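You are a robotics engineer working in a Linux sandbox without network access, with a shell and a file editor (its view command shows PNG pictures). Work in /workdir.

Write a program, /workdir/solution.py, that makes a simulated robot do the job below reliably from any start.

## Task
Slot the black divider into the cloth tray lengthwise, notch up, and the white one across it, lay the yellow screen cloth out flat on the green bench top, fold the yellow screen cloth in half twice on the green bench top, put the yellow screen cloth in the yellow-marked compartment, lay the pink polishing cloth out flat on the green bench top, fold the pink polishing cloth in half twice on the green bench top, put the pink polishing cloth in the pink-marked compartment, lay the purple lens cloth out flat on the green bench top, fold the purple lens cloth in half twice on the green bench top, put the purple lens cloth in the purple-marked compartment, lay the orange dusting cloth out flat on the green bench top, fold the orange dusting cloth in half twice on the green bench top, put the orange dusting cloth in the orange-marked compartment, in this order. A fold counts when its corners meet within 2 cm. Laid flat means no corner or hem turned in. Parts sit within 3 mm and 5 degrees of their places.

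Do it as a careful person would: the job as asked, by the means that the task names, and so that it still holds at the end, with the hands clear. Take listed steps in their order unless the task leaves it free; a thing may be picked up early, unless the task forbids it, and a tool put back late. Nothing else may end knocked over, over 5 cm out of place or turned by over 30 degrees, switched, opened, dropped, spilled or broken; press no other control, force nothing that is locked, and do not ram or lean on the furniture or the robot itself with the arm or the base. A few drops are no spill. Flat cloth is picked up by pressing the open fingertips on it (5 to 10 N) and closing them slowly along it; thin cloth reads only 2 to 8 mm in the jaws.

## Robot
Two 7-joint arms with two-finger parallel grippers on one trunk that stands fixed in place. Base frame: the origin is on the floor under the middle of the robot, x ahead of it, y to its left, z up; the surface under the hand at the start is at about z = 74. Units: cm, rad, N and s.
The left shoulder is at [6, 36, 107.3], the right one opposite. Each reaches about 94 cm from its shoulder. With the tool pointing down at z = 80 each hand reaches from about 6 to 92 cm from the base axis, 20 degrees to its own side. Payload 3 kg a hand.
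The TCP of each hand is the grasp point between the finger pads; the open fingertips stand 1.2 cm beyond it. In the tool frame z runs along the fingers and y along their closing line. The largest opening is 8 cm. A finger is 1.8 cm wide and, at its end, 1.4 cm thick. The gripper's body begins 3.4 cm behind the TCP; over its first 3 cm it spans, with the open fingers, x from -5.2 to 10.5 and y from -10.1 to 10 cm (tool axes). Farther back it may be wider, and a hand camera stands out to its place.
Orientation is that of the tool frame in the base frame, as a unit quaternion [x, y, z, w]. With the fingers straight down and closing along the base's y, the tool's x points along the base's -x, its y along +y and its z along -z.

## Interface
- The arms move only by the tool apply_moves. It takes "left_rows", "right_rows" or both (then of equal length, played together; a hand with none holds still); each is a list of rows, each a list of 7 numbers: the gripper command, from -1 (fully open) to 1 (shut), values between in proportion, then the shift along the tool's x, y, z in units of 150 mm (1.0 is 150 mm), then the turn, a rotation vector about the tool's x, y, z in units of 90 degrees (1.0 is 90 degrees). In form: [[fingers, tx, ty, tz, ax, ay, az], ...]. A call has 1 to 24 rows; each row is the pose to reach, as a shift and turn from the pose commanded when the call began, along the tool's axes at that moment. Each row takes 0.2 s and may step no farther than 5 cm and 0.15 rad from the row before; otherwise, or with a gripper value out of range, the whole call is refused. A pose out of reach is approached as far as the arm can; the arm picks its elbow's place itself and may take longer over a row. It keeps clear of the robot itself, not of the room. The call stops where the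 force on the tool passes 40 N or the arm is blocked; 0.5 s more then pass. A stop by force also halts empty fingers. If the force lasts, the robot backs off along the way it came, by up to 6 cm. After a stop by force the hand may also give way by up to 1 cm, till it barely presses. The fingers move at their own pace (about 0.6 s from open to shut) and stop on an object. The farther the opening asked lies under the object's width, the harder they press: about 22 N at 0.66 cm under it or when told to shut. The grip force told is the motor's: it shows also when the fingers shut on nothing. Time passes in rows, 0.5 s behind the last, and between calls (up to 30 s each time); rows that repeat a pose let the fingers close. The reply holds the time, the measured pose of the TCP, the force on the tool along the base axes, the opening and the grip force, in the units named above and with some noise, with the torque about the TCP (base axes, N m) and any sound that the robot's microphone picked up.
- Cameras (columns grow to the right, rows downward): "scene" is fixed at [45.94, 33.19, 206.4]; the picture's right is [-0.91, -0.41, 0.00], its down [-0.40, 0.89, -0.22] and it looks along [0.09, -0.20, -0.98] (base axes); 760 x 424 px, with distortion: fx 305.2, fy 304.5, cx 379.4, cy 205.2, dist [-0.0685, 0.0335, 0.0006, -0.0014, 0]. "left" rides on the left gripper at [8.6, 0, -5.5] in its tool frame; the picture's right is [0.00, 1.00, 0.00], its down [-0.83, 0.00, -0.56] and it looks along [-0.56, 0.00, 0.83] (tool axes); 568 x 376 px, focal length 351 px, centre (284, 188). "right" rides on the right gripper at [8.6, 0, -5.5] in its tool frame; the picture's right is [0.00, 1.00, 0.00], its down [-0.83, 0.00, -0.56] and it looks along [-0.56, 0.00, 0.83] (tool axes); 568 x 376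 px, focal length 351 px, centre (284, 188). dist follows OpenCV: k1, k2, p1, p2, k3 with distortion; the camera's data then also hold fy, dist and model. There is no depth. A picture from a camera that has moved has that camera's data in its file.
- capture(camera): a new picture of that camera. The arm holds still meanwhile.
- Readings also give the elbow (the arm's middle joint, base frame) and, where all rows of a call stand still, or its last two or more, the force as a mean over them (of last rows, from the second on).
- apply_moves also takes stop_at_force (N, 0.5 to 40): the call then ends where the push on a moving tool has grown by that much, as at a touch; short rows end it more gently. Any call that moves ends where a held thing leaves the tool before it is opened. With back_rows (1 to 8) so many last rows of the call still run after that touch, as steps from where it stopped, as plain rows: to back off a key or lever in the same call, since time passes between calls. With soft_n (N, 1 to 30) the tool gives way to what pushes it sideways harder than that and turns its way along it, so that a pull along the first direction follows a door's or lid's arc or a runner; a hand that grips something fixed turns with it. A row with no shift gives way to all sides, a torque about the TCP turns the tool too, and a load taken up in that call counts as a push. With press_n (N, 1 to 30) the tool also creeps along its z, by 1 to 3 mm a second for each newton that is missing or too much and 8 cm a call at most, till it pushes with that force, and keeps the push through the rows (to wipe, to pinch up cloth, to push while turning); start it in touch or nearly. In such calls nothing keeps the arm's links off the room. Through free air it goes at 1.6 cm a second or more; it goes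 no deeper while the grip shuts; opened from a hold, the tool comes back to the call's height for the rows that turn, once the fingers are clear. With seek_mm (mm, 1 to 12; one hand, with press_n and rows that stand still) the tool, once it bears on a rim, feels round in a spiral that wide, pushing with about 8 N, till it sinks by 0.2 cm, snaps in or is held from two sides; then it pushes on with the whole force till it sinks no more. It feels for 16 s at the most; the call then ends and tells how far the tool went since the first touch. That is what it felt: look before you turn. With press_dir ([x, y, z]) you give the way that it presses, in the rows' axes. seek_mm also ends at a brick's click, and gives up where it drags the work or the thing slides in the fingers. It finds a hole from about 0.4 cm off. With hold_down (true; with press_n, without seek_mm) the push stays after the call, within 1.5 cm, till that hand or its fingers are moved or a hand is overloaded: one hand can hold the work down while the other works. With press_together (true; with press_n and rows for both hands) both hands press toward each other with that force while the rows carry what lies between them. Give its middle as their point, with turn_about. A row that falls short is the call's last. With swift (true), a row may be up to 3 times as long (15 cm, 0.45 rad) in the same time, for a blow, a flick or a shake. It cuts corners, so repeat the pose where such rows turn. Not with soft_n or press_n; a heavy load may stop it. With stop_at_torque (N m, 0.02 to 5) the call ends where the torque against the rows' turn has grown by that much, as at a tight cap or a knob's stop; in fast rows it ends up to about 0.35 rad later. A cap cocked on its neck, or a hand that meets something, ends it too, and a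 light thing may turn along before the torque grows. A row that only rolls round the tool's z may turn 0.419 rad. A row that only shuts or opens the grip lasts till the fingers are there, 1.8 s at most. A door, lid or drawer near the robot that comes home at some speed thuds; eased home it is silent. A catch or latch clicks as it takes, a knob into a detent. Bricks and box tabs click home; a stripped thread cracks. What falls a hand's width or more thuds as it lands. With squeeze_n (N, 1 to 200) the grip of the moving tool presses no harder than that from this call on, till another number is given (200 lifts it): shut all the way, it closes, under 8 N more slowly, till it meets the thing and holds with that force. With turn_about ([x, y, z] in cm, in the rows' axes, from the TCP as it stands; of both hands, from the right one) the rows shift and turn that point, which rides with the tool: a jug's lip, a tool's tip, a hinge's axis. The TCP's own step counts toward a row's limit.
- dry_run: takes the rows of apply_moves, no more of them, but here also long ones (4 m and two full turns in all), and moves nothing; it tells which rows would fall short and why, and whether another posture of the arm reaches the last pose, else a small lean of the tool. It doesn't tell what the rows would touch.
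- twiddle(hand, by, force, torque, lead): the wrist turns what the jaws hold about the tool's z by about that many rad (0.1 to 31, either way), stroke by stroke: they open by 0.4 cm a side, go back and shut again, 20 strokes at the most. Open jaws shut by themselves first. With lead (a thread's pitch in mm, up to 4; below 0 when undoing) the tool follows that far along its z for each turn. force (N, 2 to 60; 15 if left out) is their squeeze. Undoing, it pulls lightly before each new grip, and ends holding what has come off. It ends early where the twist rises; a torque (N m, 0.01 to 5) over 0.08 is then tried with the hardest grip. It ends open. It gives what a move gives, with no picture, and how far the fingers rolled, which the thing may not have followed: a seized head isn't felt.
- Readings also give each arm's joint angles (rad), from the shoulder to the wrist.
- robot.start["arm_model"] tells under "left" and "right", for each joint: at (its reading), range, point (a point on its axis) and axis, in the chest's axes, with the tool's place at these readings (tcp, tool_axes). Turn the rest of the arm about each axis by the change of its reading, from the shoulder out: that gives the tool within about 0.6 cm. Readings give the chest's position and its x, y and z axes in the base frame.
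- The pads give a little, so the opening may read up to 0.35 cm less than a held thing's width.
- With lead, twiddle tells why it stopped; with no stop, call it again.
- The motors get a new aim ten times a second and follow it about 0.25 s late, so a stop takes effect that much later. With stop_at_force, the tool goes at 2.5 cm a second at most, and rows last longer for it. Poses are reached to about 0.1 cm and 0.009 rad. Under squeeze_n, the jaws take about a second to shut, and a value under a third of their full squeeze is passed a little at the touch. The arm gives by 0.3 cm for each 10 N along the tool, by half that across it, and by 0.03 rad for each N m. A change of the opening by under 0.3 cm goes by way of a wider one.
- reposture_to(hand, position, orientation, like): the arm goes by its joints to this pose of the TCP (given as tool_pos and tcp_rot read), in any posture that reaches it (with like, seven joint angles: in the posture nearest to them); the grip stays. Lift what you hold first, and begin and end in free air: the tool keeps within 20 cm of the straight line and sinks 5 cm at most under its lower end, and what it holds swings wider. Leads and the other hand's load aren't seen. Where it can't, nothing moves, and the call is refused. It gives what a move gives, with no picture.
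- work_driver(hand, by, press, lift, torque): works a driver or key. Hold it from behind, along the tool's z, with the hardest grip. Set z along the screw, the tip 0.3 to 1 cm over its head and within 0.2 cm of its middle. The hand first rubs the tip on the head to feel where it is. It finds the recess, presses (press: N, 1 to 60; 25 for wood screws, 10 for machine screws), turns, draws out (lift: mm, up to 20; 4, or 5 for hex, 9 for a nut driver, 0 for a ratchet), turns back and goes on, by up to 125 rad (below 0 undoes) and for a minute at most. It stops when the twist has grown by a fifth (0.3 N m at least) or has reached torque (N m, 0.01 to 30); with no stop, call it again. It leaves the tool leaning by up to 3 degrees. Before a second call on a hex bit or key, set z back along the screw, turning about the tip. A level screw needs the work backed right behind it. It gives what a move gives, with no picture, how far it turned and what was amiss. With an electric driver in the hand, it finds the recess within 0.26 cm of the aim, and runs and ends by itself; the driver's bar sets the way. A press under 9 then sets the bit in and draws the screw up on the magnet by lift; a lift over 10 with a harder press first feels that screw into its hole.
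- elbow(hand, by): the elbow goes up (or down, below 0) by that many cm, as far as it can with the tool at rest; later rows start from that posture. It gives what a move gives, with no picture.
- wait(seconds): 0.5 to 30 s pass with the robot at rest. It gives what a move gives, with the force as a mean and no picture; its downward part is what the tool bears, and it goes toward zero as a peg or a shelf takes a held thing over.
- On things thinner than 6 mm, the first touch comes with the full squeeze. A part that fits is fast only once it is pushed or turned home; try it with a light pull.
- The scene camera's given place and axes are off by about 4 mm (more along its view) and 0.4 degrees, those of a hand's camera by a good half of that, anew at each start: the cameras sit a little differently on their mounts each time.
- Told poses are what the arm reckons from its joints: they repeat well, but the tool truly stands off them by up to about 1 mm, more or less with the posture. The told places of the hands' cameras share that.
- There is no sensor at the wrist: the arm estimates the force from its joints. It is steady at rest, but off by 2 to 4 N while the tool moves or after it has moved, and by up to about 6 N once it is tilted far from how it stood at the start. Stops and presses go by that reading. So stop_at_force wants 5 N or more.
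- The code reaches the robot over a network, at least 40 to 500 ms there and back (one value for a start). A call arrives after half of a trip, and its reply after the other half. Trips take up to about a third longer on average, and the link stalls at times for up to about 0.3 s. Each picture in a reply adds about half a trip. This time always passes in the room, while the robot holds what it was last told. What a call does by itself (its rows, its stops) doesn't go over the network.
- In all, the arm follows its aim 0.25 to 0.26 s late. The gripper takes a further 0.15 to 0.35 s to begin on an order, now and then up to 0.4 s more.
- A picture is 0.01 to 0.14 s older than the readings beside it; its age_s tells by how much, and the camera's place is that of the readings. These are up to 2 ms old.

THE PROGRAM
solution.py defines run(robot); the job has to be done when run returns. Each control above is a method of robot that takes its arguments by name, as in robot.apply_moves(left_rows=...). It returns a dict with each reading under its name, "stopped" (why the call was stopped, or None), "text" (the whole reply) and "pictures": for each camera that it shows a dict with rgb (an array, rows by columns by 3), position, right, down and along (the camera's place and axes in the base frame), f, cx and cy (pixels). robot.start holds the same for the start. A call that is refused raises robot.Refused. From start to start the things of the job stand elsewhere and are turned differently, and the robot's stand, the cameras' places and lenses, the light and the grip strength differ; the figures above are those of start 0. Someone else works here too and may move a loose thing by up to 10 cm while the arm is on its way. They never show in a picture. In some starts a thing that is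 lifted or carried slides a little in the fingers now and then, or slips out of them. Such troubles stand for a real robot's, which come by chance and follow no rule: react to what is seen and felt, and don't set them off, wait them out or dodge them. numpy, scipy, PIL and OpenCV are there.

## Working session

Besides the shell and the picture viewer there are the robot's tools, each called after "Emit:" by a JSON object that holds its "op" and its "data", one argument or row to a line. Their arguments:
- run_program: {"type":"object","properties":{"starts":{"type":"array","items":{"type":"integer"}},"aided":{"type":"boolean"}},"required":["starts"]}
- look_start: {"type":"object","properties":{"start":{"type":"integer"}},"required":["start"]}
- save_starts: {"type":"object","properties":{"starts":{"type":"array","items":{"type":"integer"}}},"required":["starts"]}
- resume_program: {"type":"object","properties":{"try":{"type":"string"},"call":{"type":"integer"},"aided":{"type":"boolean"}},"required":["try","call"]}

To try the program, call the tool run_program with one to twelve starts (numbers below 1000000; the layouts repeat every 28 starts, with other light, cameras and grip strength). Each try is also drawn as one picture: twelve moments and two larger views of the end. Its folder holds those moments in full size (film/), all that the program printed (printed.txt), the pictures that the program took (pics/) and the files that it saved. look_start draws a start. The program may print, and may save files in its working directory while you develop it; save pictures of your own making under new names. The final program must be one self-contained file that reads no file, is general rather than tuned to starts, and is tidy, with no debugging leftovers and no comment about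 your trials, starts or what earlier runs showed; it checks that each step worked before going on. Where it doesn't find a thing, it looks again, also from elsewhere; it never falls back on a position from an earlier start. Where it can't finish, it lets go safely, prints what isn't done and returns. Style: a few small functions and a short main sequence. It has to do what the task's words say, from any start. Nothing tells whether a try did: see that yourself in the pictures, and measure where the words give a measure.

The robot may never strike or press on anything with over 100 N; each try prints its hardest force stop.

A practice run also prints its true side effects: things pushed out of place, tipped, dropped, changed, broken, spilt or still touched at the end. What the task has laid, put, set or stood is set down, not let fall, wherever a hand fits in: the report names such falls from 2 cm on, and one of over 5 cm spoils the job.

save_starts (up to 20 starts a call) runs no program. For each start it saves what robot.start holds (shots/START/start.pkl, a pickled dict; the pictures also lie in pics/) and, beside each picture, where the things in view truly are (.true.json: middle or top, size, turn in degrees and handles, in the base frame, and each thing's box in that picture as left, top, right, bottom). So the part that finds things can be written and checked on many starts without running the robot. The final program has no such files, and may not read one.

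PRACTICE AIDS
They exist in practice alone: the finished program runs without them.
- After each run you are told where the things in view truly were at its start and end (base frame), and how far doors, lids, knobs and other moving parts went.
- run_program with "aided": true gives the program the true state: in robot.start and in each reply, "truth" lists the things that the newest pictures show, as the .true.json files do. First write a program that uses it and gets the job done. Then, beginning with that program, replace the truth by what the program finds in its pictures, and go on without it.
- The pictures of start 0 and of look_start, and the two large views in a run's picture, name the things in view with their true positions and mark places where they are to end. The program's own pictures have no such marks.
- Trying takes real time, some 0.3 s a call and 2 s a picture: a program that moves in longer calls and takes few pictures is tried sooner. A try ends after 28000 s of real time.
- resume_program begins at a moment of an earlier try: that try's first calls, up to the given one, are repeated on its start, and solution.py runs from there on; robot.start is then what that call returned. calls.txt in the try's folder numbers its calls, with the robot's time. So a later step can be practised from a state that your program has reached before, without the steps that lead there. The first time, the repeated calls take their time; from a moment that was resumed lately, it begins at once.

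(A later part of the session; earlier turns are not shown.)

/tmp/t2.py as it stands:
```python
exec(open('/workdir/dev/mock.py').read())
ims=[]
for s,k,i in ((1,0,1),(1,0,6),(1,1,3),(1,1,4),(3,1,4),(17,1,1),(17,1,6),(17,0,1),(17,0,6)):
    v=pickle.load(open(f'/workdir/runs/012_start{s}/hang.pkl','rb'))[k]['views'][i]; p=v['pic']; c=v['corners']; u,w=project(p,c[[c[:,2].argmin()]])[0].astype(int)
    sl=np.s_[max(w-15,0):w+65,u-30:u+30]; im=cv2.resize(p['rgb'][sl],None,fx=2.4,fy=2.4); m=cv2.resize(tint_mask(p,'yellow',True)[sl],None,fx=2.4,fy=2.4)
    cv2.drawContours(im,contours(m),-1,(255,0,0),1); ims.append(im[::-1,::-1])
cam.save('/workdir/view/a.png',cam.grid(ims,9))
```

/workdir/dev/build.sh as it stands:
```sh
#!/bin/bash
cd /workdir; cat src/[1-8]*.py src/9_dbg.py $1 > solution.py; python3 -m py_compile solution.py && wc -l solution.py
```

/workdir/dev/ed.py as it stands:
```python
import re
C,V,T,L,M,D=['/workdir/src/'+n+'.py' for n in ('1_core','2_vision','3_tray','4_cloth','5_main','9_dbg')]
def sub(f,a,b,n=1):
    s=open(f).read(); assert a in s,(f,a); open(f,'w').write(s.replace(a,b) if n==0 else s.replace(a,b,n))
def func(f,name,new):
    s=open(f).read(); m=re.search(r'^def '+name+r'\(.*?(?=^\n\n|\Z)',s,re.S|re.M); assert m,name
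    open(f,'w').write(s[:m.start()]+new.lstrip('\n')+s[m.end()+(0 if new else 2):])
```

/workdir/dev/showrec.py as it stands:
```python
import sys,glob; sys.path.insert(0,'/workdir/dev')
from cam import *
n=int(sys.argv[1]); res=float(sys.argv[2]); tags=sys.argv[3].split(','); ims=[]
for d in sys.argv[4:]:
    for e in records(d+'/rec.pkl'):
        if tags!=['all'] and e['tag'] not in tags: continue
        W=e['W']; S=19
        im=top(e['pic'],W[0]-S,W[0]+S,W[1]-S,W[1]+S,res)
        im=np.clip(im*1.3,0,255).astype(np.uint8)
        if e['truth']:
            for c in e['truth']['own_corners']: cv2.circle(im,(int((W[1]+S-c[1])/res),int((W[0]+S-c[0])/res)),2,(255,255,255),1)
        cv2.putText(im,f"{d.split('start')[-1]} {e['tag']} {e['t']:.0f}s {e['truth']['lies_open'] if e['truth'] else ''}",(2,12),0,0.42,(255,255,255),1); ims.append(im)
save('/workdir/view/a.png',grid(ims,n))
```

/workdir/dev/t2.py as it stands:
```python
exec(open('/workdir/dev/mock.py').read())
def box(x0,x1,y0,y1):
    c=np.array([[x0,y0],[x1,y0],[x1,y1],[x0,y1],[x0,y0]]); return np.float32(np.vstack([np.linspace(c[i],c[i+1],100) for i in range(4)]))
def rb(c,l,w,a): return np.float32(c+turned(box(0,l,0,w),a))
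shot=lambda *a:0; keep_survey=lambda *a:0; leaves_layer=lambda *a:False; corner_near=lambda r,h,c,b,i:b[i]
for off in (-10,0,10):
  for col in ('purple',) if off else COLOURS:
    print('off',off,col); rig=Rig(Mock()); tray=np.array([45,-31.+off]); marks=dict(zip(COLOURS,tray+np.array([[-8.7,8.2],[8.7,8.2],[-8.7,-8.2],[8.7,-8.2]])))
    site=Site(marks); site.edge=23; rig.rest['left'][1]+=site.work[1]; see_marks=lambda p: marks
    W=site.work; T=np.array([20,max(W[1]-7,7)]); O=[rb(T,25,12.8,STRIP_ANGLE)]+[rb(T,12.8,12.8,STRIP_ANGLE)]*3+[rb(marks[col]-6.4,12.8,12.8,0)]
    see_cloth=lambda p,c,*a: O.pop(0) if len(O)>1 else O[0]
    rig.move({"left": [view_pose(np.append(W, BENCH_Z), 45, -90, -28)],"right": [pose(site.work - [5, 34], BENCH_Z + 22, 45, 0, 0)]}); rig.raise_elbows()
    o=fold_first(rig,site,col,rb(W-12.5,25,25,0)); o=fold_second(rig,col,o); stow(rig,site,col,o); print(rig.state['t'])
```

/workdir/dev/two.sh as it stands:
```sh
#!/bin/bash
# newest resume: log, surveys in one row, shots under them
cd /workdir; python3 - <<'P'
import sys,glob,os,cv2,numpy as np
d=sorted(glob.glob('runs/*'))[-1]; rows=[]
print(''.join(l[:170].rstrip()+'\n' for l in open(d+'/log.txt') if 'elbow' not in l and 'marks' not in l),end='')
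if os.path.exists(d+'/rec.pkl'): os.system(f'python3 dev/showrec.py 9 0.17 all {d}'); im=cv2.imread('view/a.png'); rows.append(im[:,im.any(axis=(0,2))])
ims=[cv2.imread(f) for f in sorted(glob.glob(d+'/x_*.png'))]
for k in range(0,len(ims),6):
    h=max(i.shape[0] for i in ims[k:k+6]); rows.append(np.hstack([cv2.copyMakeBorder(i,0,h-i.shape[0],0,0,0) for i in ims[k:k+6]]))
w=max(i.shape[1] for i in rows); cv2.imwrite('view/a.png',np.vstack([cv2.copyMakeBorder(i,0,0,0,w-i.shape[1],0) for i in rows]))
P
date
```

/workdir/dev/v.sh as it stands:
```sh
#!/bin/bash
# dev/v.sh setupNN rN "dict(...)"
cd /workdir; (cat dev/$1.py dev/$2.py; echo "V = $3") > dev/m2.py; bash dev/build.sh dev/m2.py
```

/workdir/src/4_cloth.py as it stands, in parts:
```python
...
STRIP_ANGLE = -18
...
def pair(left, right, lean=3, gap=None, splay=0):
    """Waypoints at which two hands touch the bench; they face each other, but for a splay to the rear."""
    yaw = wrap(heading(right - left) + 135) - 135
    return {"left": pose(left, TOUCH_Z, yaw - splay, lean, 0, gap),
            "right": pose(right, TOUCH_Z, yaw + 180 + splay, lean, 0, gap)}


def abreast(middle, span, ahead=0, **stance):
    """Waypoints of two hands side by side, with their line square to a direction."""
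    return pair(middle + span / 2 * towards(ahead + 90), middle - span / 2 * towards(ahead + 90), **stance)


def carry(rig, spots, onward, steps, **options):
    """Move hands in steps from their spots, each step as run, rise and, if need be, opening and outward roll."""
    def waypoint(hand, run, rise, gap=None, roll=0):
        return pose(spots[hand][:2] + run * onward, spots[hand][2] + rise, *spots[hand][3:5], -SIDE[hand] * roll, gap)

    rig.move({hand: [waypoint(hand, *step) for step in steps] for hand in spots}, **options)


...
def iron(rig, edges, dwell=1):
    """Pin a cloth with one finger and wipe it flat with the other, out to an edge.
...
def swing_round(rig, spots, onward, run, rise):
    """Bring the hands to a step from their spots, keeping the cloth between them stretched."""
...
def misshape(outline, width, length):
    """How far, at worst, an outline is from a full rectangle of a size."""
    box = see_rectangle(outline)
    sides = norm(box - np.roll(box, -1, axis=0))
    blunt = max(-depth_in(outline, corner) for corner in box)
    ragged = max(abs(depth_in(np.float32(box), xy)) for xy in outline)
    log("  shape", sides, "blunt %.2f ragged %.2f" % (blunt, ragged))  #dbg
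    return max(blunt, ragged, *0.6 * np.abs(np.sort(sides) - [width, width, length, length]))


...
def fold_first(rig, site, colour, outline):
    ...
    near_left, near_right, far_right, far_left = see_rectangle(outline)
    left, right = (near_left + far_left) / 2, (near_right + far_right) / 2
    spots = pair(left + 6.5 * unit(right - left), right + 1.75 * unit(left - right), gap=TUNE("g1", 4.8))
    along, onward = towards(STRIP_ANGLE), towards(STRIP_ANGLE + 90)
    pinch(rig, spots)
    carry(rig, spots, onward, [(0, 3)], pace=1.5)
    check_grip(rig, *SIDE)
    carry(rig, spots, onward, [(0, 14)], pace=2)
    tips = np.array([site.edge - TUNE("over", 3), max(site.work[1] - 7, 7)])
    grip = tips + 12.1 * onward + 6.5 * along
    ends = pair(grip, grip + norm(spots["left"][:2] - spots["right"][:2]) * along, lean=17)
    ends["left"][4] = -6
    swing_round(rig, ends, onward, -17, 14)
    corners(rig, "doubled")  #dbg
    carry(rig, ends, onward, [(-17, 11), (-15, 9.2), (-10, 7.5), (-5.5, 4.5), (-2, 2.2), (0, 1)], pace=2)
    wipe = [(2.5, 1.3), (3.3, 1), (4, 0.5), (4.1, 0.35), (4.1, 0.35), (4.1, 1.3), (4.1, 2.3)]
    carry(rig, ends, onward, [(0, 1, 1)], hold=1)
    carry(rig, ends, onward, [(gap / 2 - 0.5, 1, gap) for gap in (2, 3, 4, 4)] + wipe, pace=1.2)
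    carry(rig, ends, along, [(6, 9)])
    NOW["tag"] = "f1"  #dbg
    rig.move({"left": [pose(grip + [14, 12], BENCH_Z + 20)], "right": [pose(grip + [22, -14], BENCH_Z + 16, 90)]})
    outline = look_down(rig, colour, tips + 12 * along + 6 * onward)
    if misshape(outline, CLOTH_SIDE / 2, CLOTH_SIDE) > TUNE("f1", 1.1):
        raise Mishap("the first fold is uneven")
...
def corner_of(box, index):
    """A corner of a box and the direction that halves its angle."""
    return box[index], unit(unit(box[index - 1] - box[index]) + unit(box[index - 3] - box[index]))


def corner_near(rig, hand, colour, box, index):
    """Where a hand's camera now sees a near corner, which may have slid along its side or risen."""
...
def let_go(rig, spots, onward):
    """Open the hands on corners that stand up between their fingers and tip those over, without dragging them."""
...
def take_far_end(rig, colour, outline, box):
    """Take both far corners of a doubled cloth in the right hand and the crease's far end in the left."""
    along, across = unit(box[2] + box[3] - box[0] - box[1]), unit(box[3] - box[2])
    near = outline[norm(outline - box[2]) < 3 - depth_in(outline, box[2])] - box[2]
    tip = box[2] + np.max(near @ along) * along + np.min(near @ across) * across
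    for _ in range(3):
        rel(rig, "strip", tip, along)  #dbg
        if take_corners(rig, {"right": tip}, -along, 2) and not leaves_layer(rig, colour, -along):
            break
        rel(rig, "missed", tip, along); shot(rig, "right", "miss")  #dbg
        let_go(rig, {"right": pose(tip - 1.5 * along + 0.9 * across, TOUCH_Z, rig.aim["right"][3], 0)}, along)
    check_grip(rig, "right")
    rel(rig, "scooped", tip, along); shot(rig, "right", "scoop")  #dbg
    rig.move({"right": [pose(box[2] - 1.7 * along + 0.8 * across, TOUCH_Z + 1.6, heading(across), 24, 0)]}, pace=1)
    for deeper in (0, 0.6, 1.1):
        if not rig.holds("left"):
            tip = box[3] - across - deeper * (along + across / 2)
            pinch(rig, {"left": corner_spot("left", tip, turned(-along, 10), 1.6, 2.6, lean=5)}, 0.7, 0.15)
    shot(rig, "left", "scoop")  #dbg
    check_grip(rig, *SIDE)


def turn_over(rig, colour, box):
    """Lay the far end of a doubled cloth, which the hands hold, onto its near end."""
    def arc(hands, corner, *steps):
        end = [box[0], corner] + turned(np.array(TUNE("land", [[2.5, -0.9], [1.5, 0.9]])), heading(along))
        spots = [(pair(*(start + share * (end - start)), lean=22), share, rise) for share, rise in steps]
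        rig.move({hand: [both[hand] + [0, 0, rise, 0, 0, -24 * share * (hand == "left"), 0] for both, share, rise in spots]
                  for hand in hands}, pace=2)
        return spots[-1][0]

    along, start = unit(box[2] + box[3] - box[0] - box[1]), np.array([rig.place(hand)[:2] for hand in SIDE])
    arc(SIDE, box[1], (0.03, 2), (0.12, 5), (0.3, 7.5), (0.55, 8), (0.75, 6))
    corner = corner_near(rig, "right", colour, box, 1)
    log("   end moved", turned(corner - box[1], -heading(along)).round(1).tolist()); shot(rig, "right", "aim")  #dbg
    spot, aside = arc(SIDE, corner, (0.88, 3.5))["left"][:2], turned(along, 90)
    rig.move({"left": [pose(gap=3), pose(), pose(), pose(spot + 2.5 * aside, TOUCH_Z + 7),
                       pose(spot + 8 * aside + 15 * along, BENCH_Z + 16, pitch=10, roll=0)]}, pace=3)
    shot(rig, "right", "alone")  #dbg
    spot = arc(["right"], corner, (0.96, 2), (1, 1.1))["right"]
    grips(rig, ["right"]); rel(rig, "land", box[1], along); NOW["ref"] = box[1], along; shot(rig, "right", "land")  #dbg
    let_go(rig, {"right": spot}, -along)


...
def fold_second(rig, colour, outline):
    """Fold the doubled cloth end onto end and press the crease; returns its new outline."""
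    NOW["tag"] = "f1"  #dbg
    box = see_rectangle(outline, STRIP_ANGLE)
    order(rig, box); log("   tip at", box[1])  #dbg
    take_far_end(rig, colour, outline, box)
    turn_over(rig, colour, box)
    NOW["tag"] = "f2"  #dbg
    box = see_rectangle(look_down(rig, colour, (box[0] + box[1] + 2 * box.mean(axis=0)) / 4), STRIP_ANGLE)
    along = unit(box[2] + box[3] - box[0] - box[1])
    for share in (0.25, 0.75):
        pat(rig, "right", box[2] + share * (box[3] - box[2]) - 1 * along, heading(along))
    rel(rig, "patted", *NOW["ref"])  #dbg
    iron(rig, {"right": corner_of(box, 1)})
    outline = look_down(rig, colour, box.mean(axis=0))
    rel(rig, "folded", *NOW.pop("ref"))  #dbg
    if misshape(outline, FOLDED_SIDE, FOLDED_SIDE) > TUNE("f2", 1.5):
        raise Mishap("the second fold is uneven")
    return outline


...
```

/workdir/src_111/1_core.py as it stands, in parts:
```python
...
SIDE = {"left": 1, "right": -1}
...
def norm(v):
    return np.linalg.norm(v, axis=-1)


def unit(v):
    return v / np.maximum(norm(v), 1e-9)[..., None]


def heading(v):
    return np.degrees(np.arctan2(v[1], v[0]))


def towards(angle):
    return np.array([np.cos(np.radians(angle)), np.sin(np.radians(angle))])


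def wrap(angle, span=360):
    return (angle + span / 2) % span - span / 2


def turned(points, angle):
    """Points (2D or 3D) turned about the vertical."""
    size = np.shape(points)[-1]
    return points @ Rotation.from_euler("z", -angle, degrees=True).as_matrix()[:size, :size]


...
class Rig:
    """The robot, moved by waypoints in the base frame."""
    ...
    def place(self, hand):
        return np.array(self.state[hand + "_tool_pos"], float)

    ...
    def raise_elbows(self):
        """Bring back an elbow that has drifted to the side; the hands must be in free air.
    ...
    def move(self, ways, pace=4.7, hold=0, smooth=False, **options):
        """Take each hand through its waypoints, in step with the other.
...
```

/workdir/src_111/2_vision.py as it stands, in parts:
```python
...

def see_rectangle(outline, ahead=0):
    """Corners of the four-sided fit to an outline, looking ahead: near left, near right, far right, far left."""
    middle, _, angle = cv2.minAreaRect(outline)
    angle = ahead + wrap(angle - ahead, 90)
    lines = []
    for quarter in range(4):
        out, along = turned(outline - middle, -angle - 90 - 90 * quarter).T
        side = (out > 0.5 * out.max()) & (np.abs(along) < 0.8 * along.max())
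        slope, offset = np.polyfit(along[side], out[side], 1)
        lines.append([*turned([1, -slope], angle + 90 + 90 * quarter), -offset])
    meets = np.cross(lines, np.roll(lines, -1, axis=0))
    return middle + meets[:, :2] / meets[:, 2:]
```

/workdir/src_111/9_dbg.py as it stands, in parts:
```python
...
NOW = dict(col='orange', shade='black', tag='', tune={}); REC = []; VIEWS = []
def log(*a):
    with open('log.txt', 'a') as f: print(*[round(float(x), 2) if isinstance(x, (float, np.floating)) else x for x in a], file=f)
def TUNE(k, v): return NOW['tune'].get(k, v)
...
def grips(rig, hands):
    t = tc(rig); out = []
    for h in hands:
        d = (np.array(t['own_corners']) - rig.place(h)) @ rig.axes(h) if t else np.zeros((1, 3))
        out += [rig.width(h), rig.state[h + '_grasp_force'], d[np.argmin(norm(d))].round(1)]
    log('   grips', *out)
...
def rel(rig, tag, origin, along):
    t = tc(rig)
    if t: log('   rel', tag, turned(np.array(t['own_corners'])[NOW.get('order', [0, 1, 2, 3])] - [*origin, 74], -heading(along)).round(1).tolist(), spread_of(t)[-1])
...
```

```bash
cd /workdir && cat runs/115*/log.txt | cut -c1-260
```

```text
R 21 7 27 every row is in reach
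R 20 7 27 every row is in reach
R 19 7 27 right hand would fall short: row 1 (row 1: the arm would meet the robot's body; short by 0.7 cm and 0.017 rad; no clear posture reaches the last pose from here; it does with the tool turned by [-0.122, 0.227, 0.0] rad about the ba
R 18 7 27 right hand would fall short: row 1 (row 1: the arm would meet the robot's body; short by 1.5 cm and 0.035 rad; no clear posture reaches the last pose from here)
R 21 7 45 every row is in reach
R 20 7 45 every row is in reach
R 19 7 45 right hand would fall short: row 1 (row 1: the arm would meet the robot's body; short by 0.5 cm and 0.017 rad; no clear posture reaches the last pose from here; it does with the tool turned by [-0.262, 0.017, -0.07] rad about the 
R 18 7 45 right hand would fall short: row 1 (row 1: the arm would meet the robot's body; short by 1.4 cm and 0.052 rad; no clear posture reaches the last pose from here)
R 21 10 27 every row is in reach
R 20 10 27 every row is in reach
R 19 10 27 right hand would fall short: row 1 (row 1: the arm would meet the robot's body; short by 0.7 cm and 0.017 rad; no clear posture reaches the last pose from here; it does with the tool turned by [-0.122, 0.227, 0.0] rad about the ba
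R 18 10 27 right hand would fall short: row 1 (row 1: the arm would meet the robot's body; short by 1.6 cm and 0.035 rad; no clear posture reaches the last pose from here)
R 21 10 45 every row is in reach
R 20 10 45 every row is in reach
R 19 10 45 right hand would fall short: row 1 (row 1: the arm would meet the robot's body; short by 0.5 cm and 0.017 rad; no clear posture reaches the last pose from here; it does with the tool turned by [-0.262, 0.017, -0.07] rad about the 
R 18 10 45 right hand would fall short: row 1 (row 1: the arm would meet the robot's body; short by 1.3 cm and 0.035 rad; no clear posture reaches the last pose from here)
L 17.6 22 -24 [  26.1    17.57   77.09 -107.72   21.93  -24.27    1.05] [ 0.41  0.22  0.17  2.81  0.79  0.61 -2.14]
     back [ 0.38  0.14  0.21  2.7   1.04  0.39 -2.29]
L 17.6 22 -10 [  26.06   17.63   76.92 -107.93   22.29   -9.59    1.05] [ 0.39  0.19  0.31  2.88  1.32  0.38 -2.52]
     back [ 0.36  0.14  0.23  2.7   1.03  0.39 -2.28]
L 17.6 10 -10 [  26.06   17.59   77.01 -107.94    9.93   -9.65    1.05] [ 0.5   0.18  0.32  2.92  0.98  0.21 -2.06]
     back [ 0.33  0.15  0.26  2.69  1.03  0.4  -2.29]
L 17.6 10 0 [  26.07   17.45   76.99 -108.      9.95    0.43    1.05] [ 0.54  0.24  0.39  2.82  1.83  0.05 -2.8 ]
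     back [ 0.35  0.14  0.24  2.7   1.04  0.39 -2.29]
L 17.6 0 -10 [  26.15   17.49   76.93 -107.69    0.19   -9.65    1.05] [ 0.72  0.17  0.08  2.96  0.39  0.18 -1.47]
     back [ 0.26  0.14  0.33  2.7   1.04  0.38 -2.3 ]
L 20.6 22 -24 [  26.1    20.52   77.1  -107.95   22.28  -24.02    1.05] [ 0.32  0.2   0.18  2.85  0.74  0.61 -2.19]
     back [ 0.32  0.14  0.26  2.7   1.04  0.39 -2.29]
L 20.6 22 -10 [  26.26   20.65   76.95 -108.23   21.57   -9.56    1.05] [ 0.3   0.17  0.31  2.92  1.25  0.38 -2.55]
     back [ 0.31  0.14  0.28  2.7   1.04  0.4  -2.29]
L 20.6 10 -10 [  26.11   20.62   76.98 -107.95    9.91   -9.48    1.05] [ 0.4   0.16  0.34  2.96  1.02  0.2  -2.17]
     back [ 0.29  0.14  0.3   2.7   1.03  0.39 -2.29]
L 20.6 10 0 [  26.03   20.65   76.97 -107.8     9.94   -0.      1.05] [ 0.39  0.23  0.44  2.86  1.85  0.06 -2.91]
     back [ 0.25  0.14  0.34  2.7   1.02  0.38 -2.28]
L 20.6 0 -10 [  26.11   20.61   76.87 -107.71    0.03   -9.68    1.05] [ 0.59  0.15  0.12  3.01  0.34  0.14 -1.51]
     back [ 0.25  0.14  0.34  2.71  1.03  0.37 -2.29]
```

```bash
cd /workdir && cat > dev/p1.py <<'P'
def run(robot):
    rig = Rig(robot); rig.holds = lambda h: True
    along, onward = towards(STRIP_ANGLE), towards(STRIP_ANGLE + 90)
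    for inset, ll, lr in ((6.5, -6, 17), (6.5, 3, 17), (5, -6, 10), (5, 0, 12), (4, -8, 8), (3, -12, 3), (2, -15, 3)):
        span = 25 - inset - 1.75
        spots = abreast(np.array([47.5, 3]), span, gap=0)
        rig.move({h: [s + [0, 0, 14, 0, 0, 0, 0]] for h, s in spots.items()}); rig.raise_elbows()
        out = []
        for y, run, rise in ((7, -17, 14), (10, 4.1, 4.5)):
            grip = np.array([20.3, y]) + 12.1 * onward + inset * along
            ends = pair(grip, grip + span * along, lean=lr); ends['left'][4] = ll
            if run < 0: swing_round(rig, ends, onward, run, rise)
            else: carry(rig, ends, onward, [(run, rise)], pace=3)
            out += [[round(norm(rig.place(h) - rig.aim[h][:3]), 1) for h in SIDE], np.array(rig.state['left_joint angles'])[[2, 3, 5]], rig.state['right_joint angles'][2]]
            if out[-3][0] > 1: log([l[:200] for l in rig.state['text'].split('\n') if 'short' in l])
        log(inset, ll, lr, *out)
P
bash dev/build.sh dev/p1.py
```

```text
1347 solution.py
```

Emit:
{"op": "run_program", "data": {
  "starts": [27],
  "aided": true
}}

```text
start 27: the program ran to its end; ended at 90 s after 28 calls; force stops 0; side effects: none; picture: runs/116_start27/film.png
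truly, at the start (base frame, cm): black divider middle [67.5, 4.0, 76.5], turned -91.0 degrees; white divider middle [72.6, 3.9, 76.5], turned -91.0 degrees; yellow screen cloth middle [35.2, 37.4, 75.7], its own corners [[38.9, 36.5, 74.1], [34.3, 45.1, 74.1], [31.3, 31.8, 74.6], [36.6, 26.1, 74.2]], 22% lying open; green bench top top [63.0, 12.5, 74.0], turned 90.0 degrees; yellow-marked compartment top [36.3, -12.8, 74.4], turned -90.0 degrees; pink polishing cloth middle [37.8, 61.6, 75.8], its own corners [[39.9, 54.9, 74.1], [32.3, 63.0, 74.1], [33.4, 73.5, 74.1], [42.4, 58.2, 74.2]], 38% lying open; pink-marked compartment top [53.7, -12.8, 74.4], turned -90.0 degrees; purple lens cloth middle [64.7, 57.0, 75.8], its own corners [[66.8, 60.0, 74.1], [62.8, 66.6, 74.3], [52.3, 60.8, 74.7], [62.9, 50.3, 74.1]], 34% lying open; purple-marked compartment top [36.3, -29.2, 74.4], turned -90.0 degrees; orange dusting cloth middle [62.4, 39.1, 75.7], its own corners [[58.1, 32.6, 74.2], [55.2, 39.8, 74.2], [63.8, 39.4, 77.3], [74.0, 38.4, 74.1]], 31% lying open; orange-marked compartment top [53.7, -29.2, 74.4], turned -90.0 degrees; cloth tray middle [45.0, -21.0, 76.0], turned -90.0 degrees; divider stand middle [70.1, 3.9, 75.0], turned -91.0 degrees
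truly, at the end (base frame, cm): black divider middle [67.5, 4.0, 76.5], turned -91.0 degrees; white divider middle [72.6, 3.9, 76.5], turned -91.0 degrees; yellow screen cloth middle [35.2, 37.4, 75.7], its own corners [[38.9, 36.5, 74.1], [34.3, 45.1, 74.1], [31.3, 31.8, 74.6], [36.6, 26.1, 74.2]], 22% lying open; green bench top top [63.0, 12.5, 74.0], turned 90.0 degrees; yellow-marked compartment top [36.3, -12.8, 74.4], turned -90.0 degrees; pink polishing cloth middle [37.8, 61.6, 75.8], its own corners [[39.9, 54.9, 74.1], [32.3, 63.0, 74.1], [33.4, 73.5, 74.1], [42.4, 58.2, 74.2]], 38% lying open; pink-marked compartment top [53.7, -12.8, 74.4], turned -90.0 degrees; purple lens cloth middle [64.7, 57.0, 75.8], its own corners [[66.8, 60.0, 74.1], [62.8, 66.6, 74.3], [52.3, 60.8, 74.7], [62.9, 50.3, 74.1]], 34% lying open; orange dusting cloth middle [62.4, 39.1, 75.7], its own corners [[58.1, 32.6, 74.2], [55.2, 39.8, 74.2], [63.8, 39.4, 77.3], [74.0, 38.4, 74.1]], 31% lying open; orange-marked compartment top [53.7, -29.2, 74.4], turned -90.0 degrees; divider stand middle [70.1, 3.9, 75.0], turned -91.0 degrees; cloth tray middle [45.0, -21.0, 76.0], turned -90.0 degrees
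```

```bash
cd /workdir && grep -v "grips\|elbow\|!!" runs/116*/log.txt | cut -c1-300
```

```text
6.5 -6 17 [0.1, 0.0] [0.52 2.66 0.61] 1.01 [0.1, 0.1] [0.2 3.  0.2] 0.65
6.5 3 17 [0.2, 0.1] [0.66 2.74 0.46] 0.27 [0.1, 0.1] [2.61 2.95 0.05] 0.23
['left hand out of reach, approached as far as the arm can: row 10 (row 10: the arm would meet the other arm; short by 2.4 cm and 0.122 rad)']
5 -6 10 [7.3, 2.3] [0.28 2.72 0.57] 0.98 [0.1, 0.1] [0.07 3.03 0.2 ] 0.65
5 0 12 [0.1, 0.1] [0.52 2.75 0.5 ] 0.26 [0.2, 0.1] [2.13 3.02 0.12] 0.21
['left hand out of reach, approached as far as the arm can: row 10 (row 10: the arm would meet the other arm; short by 1.2 cm and 0.052 rad)']
4 -8 8 [6.1, 2.4] [0.29 2.73 0.62] 1.12 [0.1, 0.1] [1.76 2.92 0.84] 0.72
['left hand out of reach, approached as far as the arm can: row 10 (row 10: the arm would meet the other arm; short by 1.8 cm and 0.087 rad)']
3 -12 3 [7.0, 2.5] [0.29 2.71 0.68] 1.23 [0.1, 0.1] [0.07 3.03 0.33] 0.76
['left hand out of reach, approached as far as the arm can: row 10 (row 10: the arm would meet the other arm; short by 1.9 cm and 0.087 rad)']
2 -15 3 [7.2, 2.5] [0.36 2.71 0.72] 1.23 [0.1, 0.1] [0.13 3.03 0.39] 0.76
```

```bash
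cd /workdir && python3 - <<'P'
exec(open('dev/ed.py').read())
func(V,'see_rectangle','''
def see_rectangle(outline, ahead=0):
    """Corners of the four-sided fit to an outline, looking ahead: near left, near right, far right, far left."""
    middle, _, angle = cv2.minAreaRect(outline)
    facings = ahead + wrap(angle - ahead, 90) + np.array([90, 180, 270, 0])
    points = np.column_stack([outline - middle, np.ones(len(outline))])
    lines = np.array([[*towards(side), -np.max(points[:, :2] @ towards(side))] for side in facings])
    for _ in range(3):
        depths = -points @ lines.T
        clear = np.sort(depths)[:, 1] > 1.5
        for index, side in enumerate(facings):
            out, along = turned(points[clear & (depths.argmin(axis=1) == index), :2], -side).T
            if len(out) > 20:
                slope, offset = np.polyfit(along, out, 1)
                lines[index] = np.append(turned([1, -slope], side), -offset) / np.hypot(1, slope)
    meets = np.cross(lines, np.roll(lines, -1, axis=0))
    return middle + meets[:, :2] / meets[:, 2:]
''')
sub(L,"*spots[hand][3:5], -SIDE[hand] * roll, gap)","*spots[hand][3:5],\n                    spots[hand][5] - SIDE[hand] * roll, gap)")
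sub(L,'''* along, lean=17)
    ends["left"][4] = -6
''','''* along)
    ends["right"][4] = 16
''')
sub(L,'''    carry(rig, ends, onward, [(-17, 11), (-15, 9.2), (-10, 7.5), (-5.5, 4.5), (-2, 2.2), (0, 1)], pace=2)
''','''    carry(rig, ends, onward, [(-17, 11), (-15, 9.2), (-10, 7.5)], pace=2)
    ends["left"][4] = -8  # keeps the wrist off the shoulder
    carry(rig, ends, onward, [(-5.5, 4.5), (-2, 2.2), (0, 1)], pace=2)
''')
sub(L,'TUNE("over", 3)','TUNE("over", 3.1)')
sub(L,'rig.aim["right"][3], 0)}, along)','rig.aim["right"][3], 0, 0)}, along)')
func(L,'turn_over','''
def turn_over(rig, colour, box):
    """Lay the far end of a doubled cloth, which the hands hold, onto its near end."""
    def arc(corner, *steps):
        end = [box[0], corner] + turned(np.array(TUNE("land", [[2, -0.9], [1.5, 0.9]])), heading(along))
        spots = [pair(*(start + share * (end - start)), lean=22) for share, _ in steps]
        for both, (share, _) in zip(spots, steps):
            both["left"][[2, 5]] += [0.5 * share, -18 * share]  # keeps the wrist off the shoulder
        rig.move({hand: [both[hand] + [0, 0, rise, 0, 0, 0, 0] for both, (_, rise) in zip(spots, steps)] for hand in SIDE}, pace=2)
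        return spots[-1]

    along, start = unit(box[2] + box[3] - box[0] - box[1]), np.array([rig.place(hand)[:2] for hand in SIDE])
    arc(box[1], (0.05, 2), (0.16, 5), (0.33, 7.5), (0.55, 8), (0.75, 6))
    corner = corner_near(rig, "right", colour, box, 1)
    log("   end moved", turned(corner - box[1], -heading(along)).round(1).tolist()); shot(rig, "right", "aim")  #dbg
    spots = arc(corner, (0.88, 3.5), (0.96, 2), (1, 1.1))
    grips(rig, SIDE); rel(rig, "land", box[1], along); NOW["ref"] = box[1], along; shot(rig, "right", "land"); shot(rig, "left", "land")  #dbg
    let_go(rig, spots, -along)
    carry(rig, spots, along, [(12, 12)])
''')
sub(L,'''    iron(rig, {"right": corner_of(box, 1)})
''','')
P
bash dev/build.sh && python3 dev/t2.py 2>&1 | cut -c1-200 | grep -v "pink\|orange" | sort | uniq -c | head -40; bash dev/v.sh setup32 r16 "dict(iron=1,f1=2,f2=3,to='orange')"
```

```text
1335 solution.py
      1   tight 19 [-1.37 -0.47  1.43  2.12  1.01  0.18 -0.06  1.98] [ 58.  26. 106.] [ 30.  11. 101.] ['look_down', 'fold_second', '<module>']
      1   tight 19 [0.19 0.18 0.3  2.92 0.65 0.82 0.22 1.65] [31. 20. 78.] [47. 15. 78.] ['carry', 'fold_first', '<module>']
      4   tight 20 [0.18 0.18 0.31 2.92 0.57 0.84 0.32 1.65] [31. 20. 78.] [47. 15. 78.] ['carry', 'fold_first', '<module>']
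      2   tight 20 [0.33 0.23 0.21 2.92 0.43 0.87 0.47 1.71] [30. 19. 76.] [46. 14. 76.] ['carry', 'fold_first', '<module>']
      1   tight 21 [-0.65 -0.06  1.27  3.03  1.33  0.45  0.1   2.57] [22. 22. 80.] [18. 12. 79.] ['carry', 'let_go', 'turn_over']
      1   tight 21 [0.19 0.15 0.22 2.96 0.49 0.94 0.46 1.54] [31. 23. 78.] [47. 18. 78.] ['carry', 'fold_first', '<module>']
      1   tight 22 [ 0.4  -0.01  0.48  2.95  0.21  0.53  0.57  2.13] [27. 10. 83.] [43.  5. 83.] ['carry', 'fold_first', '<module>']
      1   tight 23 [-0.57  0.32  0.95  2.95  1.15  0.54  0.16  2.55] [26. 21. 77.] [22. 10. 76.] ['arc', 'turn_over', 'fold_second']
      1   tight 23 [-0.57  0.32  0.95  2.95  1.15  0.54  0.16  2.55] [26. 21. 77.] [22. 10. 76.] ['carry', 'let_go', 'turn_over']
      1   tight 23 [-0.63  0.29  1.03  2.98  1.19  0.53  0.15  2.56] [25. 21. 77.] [21. 11. 77.] ['carry', 'let_go', 'turn_over']
      1   tight 23 [-0.98  0.21  1.55  3.04  0.99  0.47  0.48  2.6 ] [22. 19. 80.] [18.  9. 79.] ['carry', 'let_go', 'turn_over']
      4   tight 23 [-0.98  0.21  1.55  3.04  1.07  0.45  0.38  2.63] [22. 19. 80.] [18.  9. 79.] ['carry', 'let_go', 'turn_over']
      4   tight 23 [-1.29 -0.18  1.78  2.57  0.4   0.18  0.62  2.67] [37. 14. 88.] [33.  4. 87.] ['carry', 'turn_over', 'fold_second']
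      1   tight 23 [-1.29 -0.18  1.78  2.57  0.5   0.17  0.55  2.65] [37. 14. 88.] [33.  4. 87.] ['carry', 'turn_over', 'fold_second']
      4   tight 23 [-1.42 -0.43  1.37  2.16  0.9   0.18  0.06  1.98] [ 58.  33. 106.] [ 30.  11. 101.] ['look_down', 'fold_second', '<module>']
      4   tight 24 [-0.88  0.26  1.35  2.86  0.72  0.37  0.45  2.67] [30. 16. 82.] [27.  6. 81.] ['arc', 'turn_over', 'fold_second']
      1   tight 24 [-0.89  0.26  1.36  2.86  0.67  0.38  0.53  2.66] [30. 16. 82.] [27.  6. 81.] ['arc', 'turn_over', 'fold_second']
      1   tight 25 [-0.55  0.39  0.97  2.92  0.84  0.58  0.5   2.59] [26. 18. 77.] [22.  7. 76.] ['arc', 'turn_over', 'fold_second']
      1   tight 25 [-0.55  0.39  0.97  2.92  0.84  0.58  0.5   2.59] [26. 18. 77.] [22.  7. 76.] ['carry', 'let_go', 'turn_over']
      4   tight 25 [-0.55  0.39  0.97  2.92  0.92  0.56  0.4   2.61] [26. 18. 77.] [22.  7. 76.] ['arc', 'turn_over', 'fold_second']
      4   tight 25 [-0.55  0.39  0.97  2.92  0.92  0.56  0.4   2.61] [26. 18. 77.] [22.  7. 76.] ['carry', 'let_go', 'turn_over']
      1   tight 25 [-0.61  0.37  1.04  2.95  0.87  0.56  0.5   2.6 ] [25. 18. 77.] [21.  8. 77.] ['carry', 'let_go', 'turn_over']
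      4   tight 25 [-0.61  0.37  1.04  2.95  0.95  0.54  0.4   2.61] [25. 18. 77.] [21.  8. 77.] ['carry', 'let_go', 'turn_over']
      3 157.4
      2 160.4
      1 167.2
      1 off -10 purple
      1 off 0 purple
      1 off 0 yellow
      1 off 10 purple
1357 solution.py
```

Emit:
{"op": "resume_program", "data": {
  "try": "081_start32",
  "call": 128,
  "aided": true
}}

```text
start 32: the program ran to its end; ended at 486 s after 89 calls; force stops 0; side effects: none; picture: runs/117_start32/film.png
truly, at the start (base frame, cm): black divider middle [68.6, 5.7, 76.5], turned -80.0 degrees; white divider middle [73.8, 6.6, 76.5], turned -80.0 degrees; yellow screen cloth middle [35.2, 27.4, 75.7], its own corners [[38.9, 26.5, 74.1], [34.3, 35.1, 74.1], [31.3, 21.8, 74.6], [36.6, 16.1, 74.2]], 22% lying open; green bench top top [63.0, 2.5, 74.0], turned 90.0 degrees; yellow-marked compartment top [36.3, -22.8, 74.4], turned -90.0 degrees; pink polishing cloth middle [37.8, 51.6, 75.8], its own corners [[39.9, 44.9, 74.1], [32.3, 53.0, 74.1], [33.4, 63.5, 74.1], [42.4, 48.2, 74.2]], 38% lying open; pink-marked compartment top [53.7, -22.8, 74.4], turned -90.0 degrees; purple lens cloth middle [59.2, 52.7, 75.5], its own corners [[61.9, 57.5, 74.1], [56.0, 63.1, 74.1], [49.4, 58.6, 75.8], [58.7, 49.1, 74.1]], 38% lying open; purple-marked compartment top [36.3, -39.2, 74.4], turned -90.0 degrees; orange dusting cloth middle [64.5, 19.1, 77.4], its own corners [[62.5, 12.9, 74.9], [57.1, 19.4, 74.1], [61.9, 18.4, 78.7], [74.6, 16.9, 77.0]], 23% lying open; orange-marked compartment top [53.7, -39.2, 74.4], turned -90.0 degrees; divider stand middle [71.2, 6.1, 75.0], turned -80.0 degrees; cloth tray middle [45.0, -31.0, 76.0], turned -90.0 degrees
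truly, at the end (base frame, cm): black divider middle [68.6, 5.7, 76.5], turned -80.0 degrees; white divider middle [73.8, 6.6, 76.5], turned -80.0 degrees; yellow screen cloth middle [52.3, -39.6, 75.8], its own corners [[59.8, -32.7, 74.5], [58.4, -34.4, 74.5], [58.7, -34.7, 74.5], [46.4, -41.9, 74.5]], 30% lying open; green bench top top [63.0, 2.5, 74.0], turned 90.0 degrees; yellow-marked compartment top [36.3, -22.8, 74.4], turned -90.0 degrees; pink polishing cloth middle [37.8, 51.6, 75.8], its own corners [[39.9, 44.9, 74.1], [32.3, 53.0, 74.1], [33.4, 63.5, 74.1], [42.4, 48.2, 74.2]], 38% lying open; pink-marked compartment top [53.7, -22.8, 74.4], turned -90.0 degrees; purple lens cloth middle [59.2, 52.7, 75.5], its own corners [[61.9, 57.5, 74.1], [56.0, 63.1, 74.1], [49.4, 58.6, 75.8], [58.7, 49.1, 74.1]], 38% lying open; purple-marked compartment top [36.3, -39.2, 74.4], turned -90.0 degrees; orange dusting cloth middle [84.3, 33.4, 76.1], its own corners [[79.6, 31.6, 74.1], [77.7, 32.6, 74.1], [78.4, 37.2, 74.2], [85.6, 31.7, 74.1]], 25% lying open; orange-marked compartment top [53.7, -39.2, 74.4], turned -90.0 degrees; cloth tray middle [45.0, -31.0, 76.0], turned -90.0 degrees; black test plug middle [68.4, -67.7, 74.5], turned -90.0 degrees; black lead middle [56.9, -71.7, 74.3]; divider stand middle [71.2, 6.1, 75.0], turned -80.0 degrees
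```

```bash
cd /workdir && bash dev/two.sh
```

```text
   iron 314.6 {'left': (74.11, [0.0, 0.7, 4.0]), 'right': (74.05, [-2.0, 1.5, 3.3])} None
   iron 331.1 {'left': (74.14, [-1.4, 1.3, 1.4]), 'right': (74.05, [2.8, 1.2, 3.3])} None
   edge 23.11
 survey yellow lay t 339.0 area 618 (1.0, 74.7) [24.7 24.8 25.3 25.3 35.  35.8]
  shape [25.04 23.86 25.15 25.36] blunt 0.17 ragged 0.45
   pinch 352.8 0 [75.43, 75.36] [(23.9, 0.21), (5.2, 0.23)]
   grips 0.21 28.2 [ 6.2 10.3  3.2] 0.23 28.0 [  2.2 -10.3   3.4]
   grips 0.21 28.1 [ 5.4  2.3 12.3] 0.23 28.2 [ 5.4  0.4 10.7]
   corners doubled [[42.7, -5.9, 77.4], [40.6, -7.6, 77.4], [18.6, 1.1, 76.7], [21.0, 3.9, 76.6]]
   !! 363.3 {'left': 7.615420867073967, 'right': 6.491648130859833}
   !! 369.3 {'left': 1.1971645623946208, 'right': 0.05546104641719319}
 survey yellow f1 t 376.9 area 316 (0.52, 75.7) [ 0.8  0.9 24.2 24.4 24.9 25.2]
  shape [12.78 24.88 12.55 25.  ] blunt 0.48 ragged 0.43
   tip at [19.85  5.95]
   rel strip [[0.1, 0.2, 0.1], [-0.6, -0.1, 0.4], [-25.0, 0.1, -0.8], [-24.8, 0.6, -1.4]] 25.2
   scoop 391.4 {'right': (74.01, 0.23)}
   grips 0.23 27.7 [0.7 0.  0.1]
   beyond -0.3
   grips 0.23 27.7 [0.7 0.  0.1]
   rel scooped [[-4.7, 0.5, 1.6], [-4.7, 0.3, 2.3], [-24.9, 0.1, -0.8], [-24.7, 0.6, -1.4]] 20.4
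   pinch 401.8 0 [75.43] [(1.8, 0.21)]
   grips 0.21 13.9 [-10.4  -1.2   0.6] 0.23 27.7 [ 0.7 -0.   0.2]
   end moved [0.6, -0.5]
   grips 0.21 13.7 [-10.1   1.8   5.2] 0.26 28.4 [0.6 0.1 0.2]
   rel land [[2.1, 0.4, 1.5], [2.0, 0.1, 2.0], [-0.1, 0.0, 0.5], [0.1, 0.5, -0.7]] 3.3
   rel opened [[0.0, 0.4, -0.7], [-0.5, 0.1, -1.2], [0.2, 0.2, -1.1], [0.6, 0.7, -1.8]] 1.4
   rel wiped [[0.1, 0.2, -0.8], [-0.4, 0.0, -1.3], [0.3, 0.3, -1.2], [0.7, 0.7, -1.8]] 1.3
 survey yellow f2 t 423.0 area 155 (0.27, 76.2) [0.4 0.7 0.7 0.8 1.3 1.3]
   rel patted [[0.0, 0.2, -0.9], [-0.4, 0.0, -1.4], [0.3, 0.3, -1.3], [0.7, 0.7, -1.9]] 1.3
 survey yellow f2 t 436.3 area 155 (0.27, 76.0) [0.5 0.6 0.7 0.8 1.3 1.3]
   rel folded [[0.0, 0.2, -0.9], [-0.4, 0.0, -1.4], [0.3, 0.3, -1.3], [0.7, 0.7, -1.9]] 1.3
  shape [12.44 12.19 12.77 12.8 ] blunt 0.97 ragged 0.73
 survey yellow f2 t 444.3 area 155 (0.27, 76.0) [0.5 0.6 0.7 0.8 1.3 1.3]
   rel pushed [[0.1, -0.3, -0.9], [-0.2, -0.1, -1.4], [0.4, -0.5, -1.3], [1.0, -0.5, -1.9]] 1.3
    tips 0.44 [[-0.1, 1.3, -2.0], [0.1, 0.1, 1.1], [0.3, -0.0, 1.2], [0.4, 2.8, 3.3]]
   beyond -1.87
    up 0.44 [[-0.1, 1.2, -2.1], [-0.0, 0.1, 1.1], [0.4, 0.0, 1.2], [4.7, 7.3, 18.2]]
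   grips 0.44 8.3 [-0.   0.1  1.1]
   rel drape [[5.4, 0.1, 5.0], [4.4, -0.3, 1.6], [4.3, 0.1, 1.5], [-7.1, 3.2, 0.5]] 13.7
   rel let go [[8.6, 0.3, 1.1], [6.9, 0.2, 0.5], [6.6, -0.4, 0.5], [-7.1, 3.2, 0.5]] 16.0
 survey yellow in t 485.6 area 168 (0.3, 79.6) [ 0.4  2.2  2.3 14.2 14.3 16.3]
   rel stowed [[8.8, 0.2, 0.5], [6.6, 0.0, 0.5], [6.6, -0.4, 0.5], [-7.1, 3.2, 0.5]] 16.3
  shape [ 5.52 16.19 14.87 19.42] blunt 2.25 ragged 2.03
 last):
  File "solution.py", line 1355, in run
    stow(rig, site, colour, outline)
    ~~~~^^^^^^^^^^^^^^^^^^^^^^^^^^^^
  File "solution.py", line 1185, in stow
    raise Mishap("the cloth does not lie folded in its compartment")
<run_path>.Mishap: the cloth does not lie folded in its compartment

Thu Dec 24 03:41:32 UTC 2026
```

View /workdir/view/a.png

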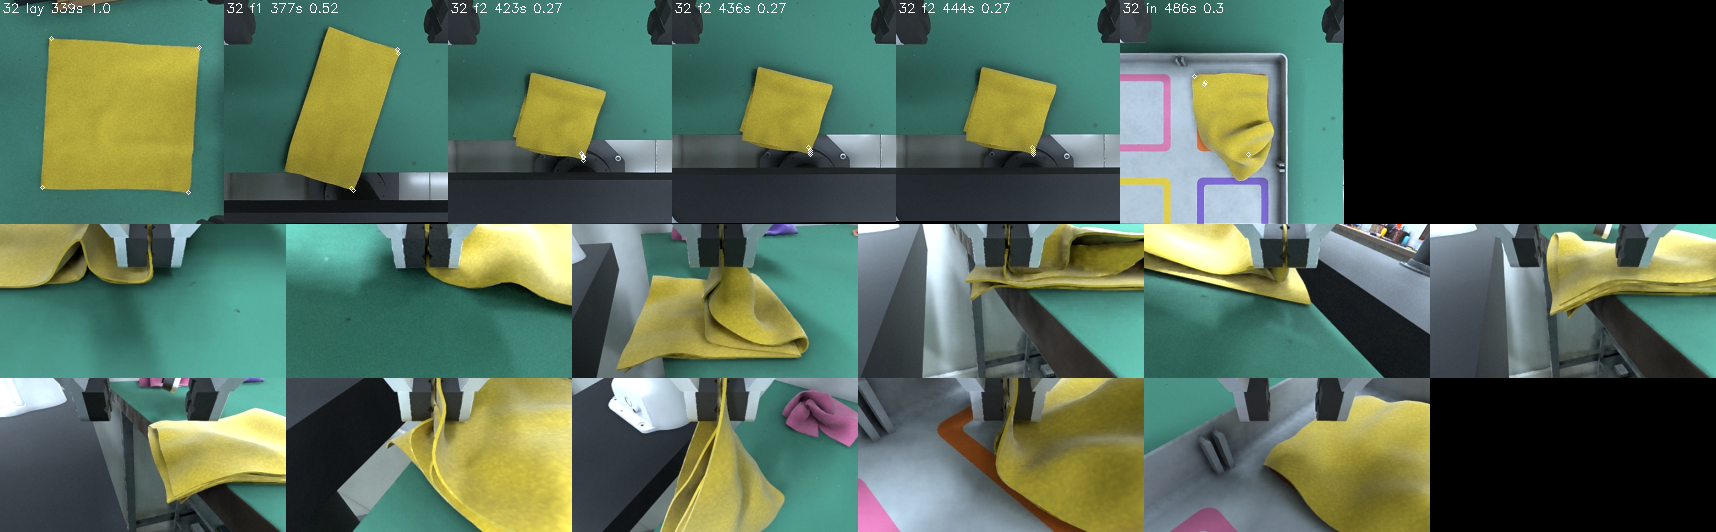

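```bash
cd /workdir && cut -c1-230 runs/117*/trace.txt | sed 's/F\[[^]]*\] //g' | awk '$1>352 && $1<374 || $1>404 && $1<423'
```

```text
352.8 l [ 47.67  11.64  75.39 -91.87   2.83   0.29   0.21] q[ 0.55  0.49  0.    2.42  0.19  0.21 -1.25] r [47.02 -5.18 75.37 88.06  2.92 -0.27  0.23] q[ 0.54  0.54  0.09  2.33 -0.03  0.25 -0.89] {}
353.8 l [ 47.53  11.81  78.08 -92.34   3.41  -0.25   0.21] q[ 0.53  0.41  0.01  2.45  0.19  0.27 -1.25] r [46.9  -5.18 77.93 87.48  2.67  0.3   0.23] q[ 0.52  0.46  0.1   2.34 -0.02  0.31 -0.89]
355.5 l [ 47.64  11.63  89.11 -92.43   3.    -0.18   0.21] q[ 0.55  0.11 -0.03  2.47  0.1   0.54 -1.17] r [47.   -5.2  89.28 88.22  3.16 -0.03  0.23] q[ 0.47  0.18  0.16  2.38  0.03  0.56 -0.93]
359.7 l [ 24.74   0.26  89.16 -17.72   3.24   0.04   0.21] q[ 0.74 -0.1   0.36  2.74 -0.01  0.45  0.81] r [ 40.72  -4.83  89.2  161.62  16.19   0.06   0.23] q[ 0.31  0.14  0.36  2.4   0.26  0.79
361.7 l [ 26.74   7.    82.71 -18.19   3.24   0.05   0.21] q[ 0.63  0.04  0.28  2.88 -0.23  0.19  0.82] r [ 42.85   1.82  82.71 162.15  15.73  -0.21   0.23] q[ 0.43  0.43  0.31  2.2   0.17  0.68
363.3 l [ 27.92  10.39  80.28 -18.1   -6.15  -0.05   0.21] q[0.52 0.11 0.32 2.85 0.07 0.28 0.46] r [ 44.14   6.12  79.68 162.13  15.97  -0.17   0.23] q[ 0.29  0.64  0.5   2.04 -0.07  0.68 -2.05]
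365.2 l [ 29.89  16.55  76.22 -17.87  -7.94   0.26   1.01] q[0.5  0.24 0.15 2.88 0.03 0.16 0.31] r [ 46.02  11.23  76.18 161.85  16.16   0.14   1.04] q[ 0.39  0.82  0.45  1.81 -0.12  0.72 -1.99] {}
368.1 l [ 31.23  20.45  77.51 -17.9   -8.09  -0.23   3.98] q[0.37 0.17 0.16 2.92 0.04 0.19 0.18] r [ 47.18  15.23  77.53 161.88  15.95  -0.02   4.03] q[ 0.45  0.87  0.45  1.65 -0.13  0.81 -1.96]
369.3 l [ 35.15  15.36  83.37 -17.9   -8.09  -0.23   3.98] q[0.39 0.04 0.21 2.77 0.08 0.47 0.22] r [ 51.59   9.43  84.21 162.01  15.97  -0.15   4.03] q[ 0.31  0.72  0.49  1.72 -0.1   0.91 -2.05]
371.9 l [ 43.94  28.41  94.05 -18.    -7.79   0.04   3.98] q[ 0.2  -0.2   0.01  2.65 -0.02  0.83 -0.1 ] r [52.09  2.5  90.01 90.   15.78  0.    4.03] q[ 0.32  0.36  0.35  2.15  0.21  0.49 -1.1 ]
405.3 l [  30.24   15.04   81.54 -109.15   22.41  -13.49    0.21] q[-0.79  0.24  1.31  2.85  0.46  0.44 -1.86] r [26.73  4.66 81.16 70.85 21.91 -0.02  0.23] q[ 0.77  0.35  0.35  2.71  0.2  -0.28
407.3 l [  25.34   16.65   76.81 -107.51   21.78  -17.92    0.21] q[-0.5   0.39  0.98  2.92  0.34  0.27 -1.8 ] r [21.99  5.81 76.45 72.9  22.04 -0.23  0.26] q[ 0.94  0.52  0.31  2.68  0.28 -0.44
409.1 l [  25.37   16.65   76.79 -107.27   21.99  -18.29    1.22] q[-0.5   0.4   0.98  2.92  0.34  0.28 -1.8 ] r [21.96  5.75 76.17 72.33 21.82  0.18  1.17] q[ 0.93  0.53  0.31  2.68  0.28 -0.44
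410.5 l [  24.56   16.97   77.3  -107.35   21.83  -17.86    4.  ] q[-0.56  0.37  1.05  2.95  0.37  0.27 -1.8 ] r [21.08  6.03 76.8  72.71 21.95 -0.13  3.95] q[ 0.96  0.51  0.31  2.68  0.31 -0.43
413.9 l [  21.81   17.81   79.71 -107.32   22.39  -18.15    4.  ] q[-0.91  0.23  1.52  3.03  0.69  0.37 -1.98] r [18.43  6.85 79.15 72.64 22.43  0.12  3.95] q[ 1.05  0.42  0.33  2.71  0.39 -0.39
415.6 l [  36.84   12.98   87.69 -107.38   21.96  -18.09    4.  ] q[-0.89  0.14  1.37  2.61  0.39  0.8  -1.76] r [33.5   2.09 87.2  72.59 21.78  0.03  3.95] q[ 0.03  0.19  0.87  2.71  0.02 -0.05
419.1 r [ 29.84  10.18 101.27   0.16 -30.13   0.16   7.96] q[0.34 0.18 0.64 2.03 0.34 1.28 0.83] l [ 57.85  33.1  106.11 -59.85   0.08   0.31   8.01] q[-1.37 -0.38  1.33  2.17  0.41  1.1  -1.29]
```

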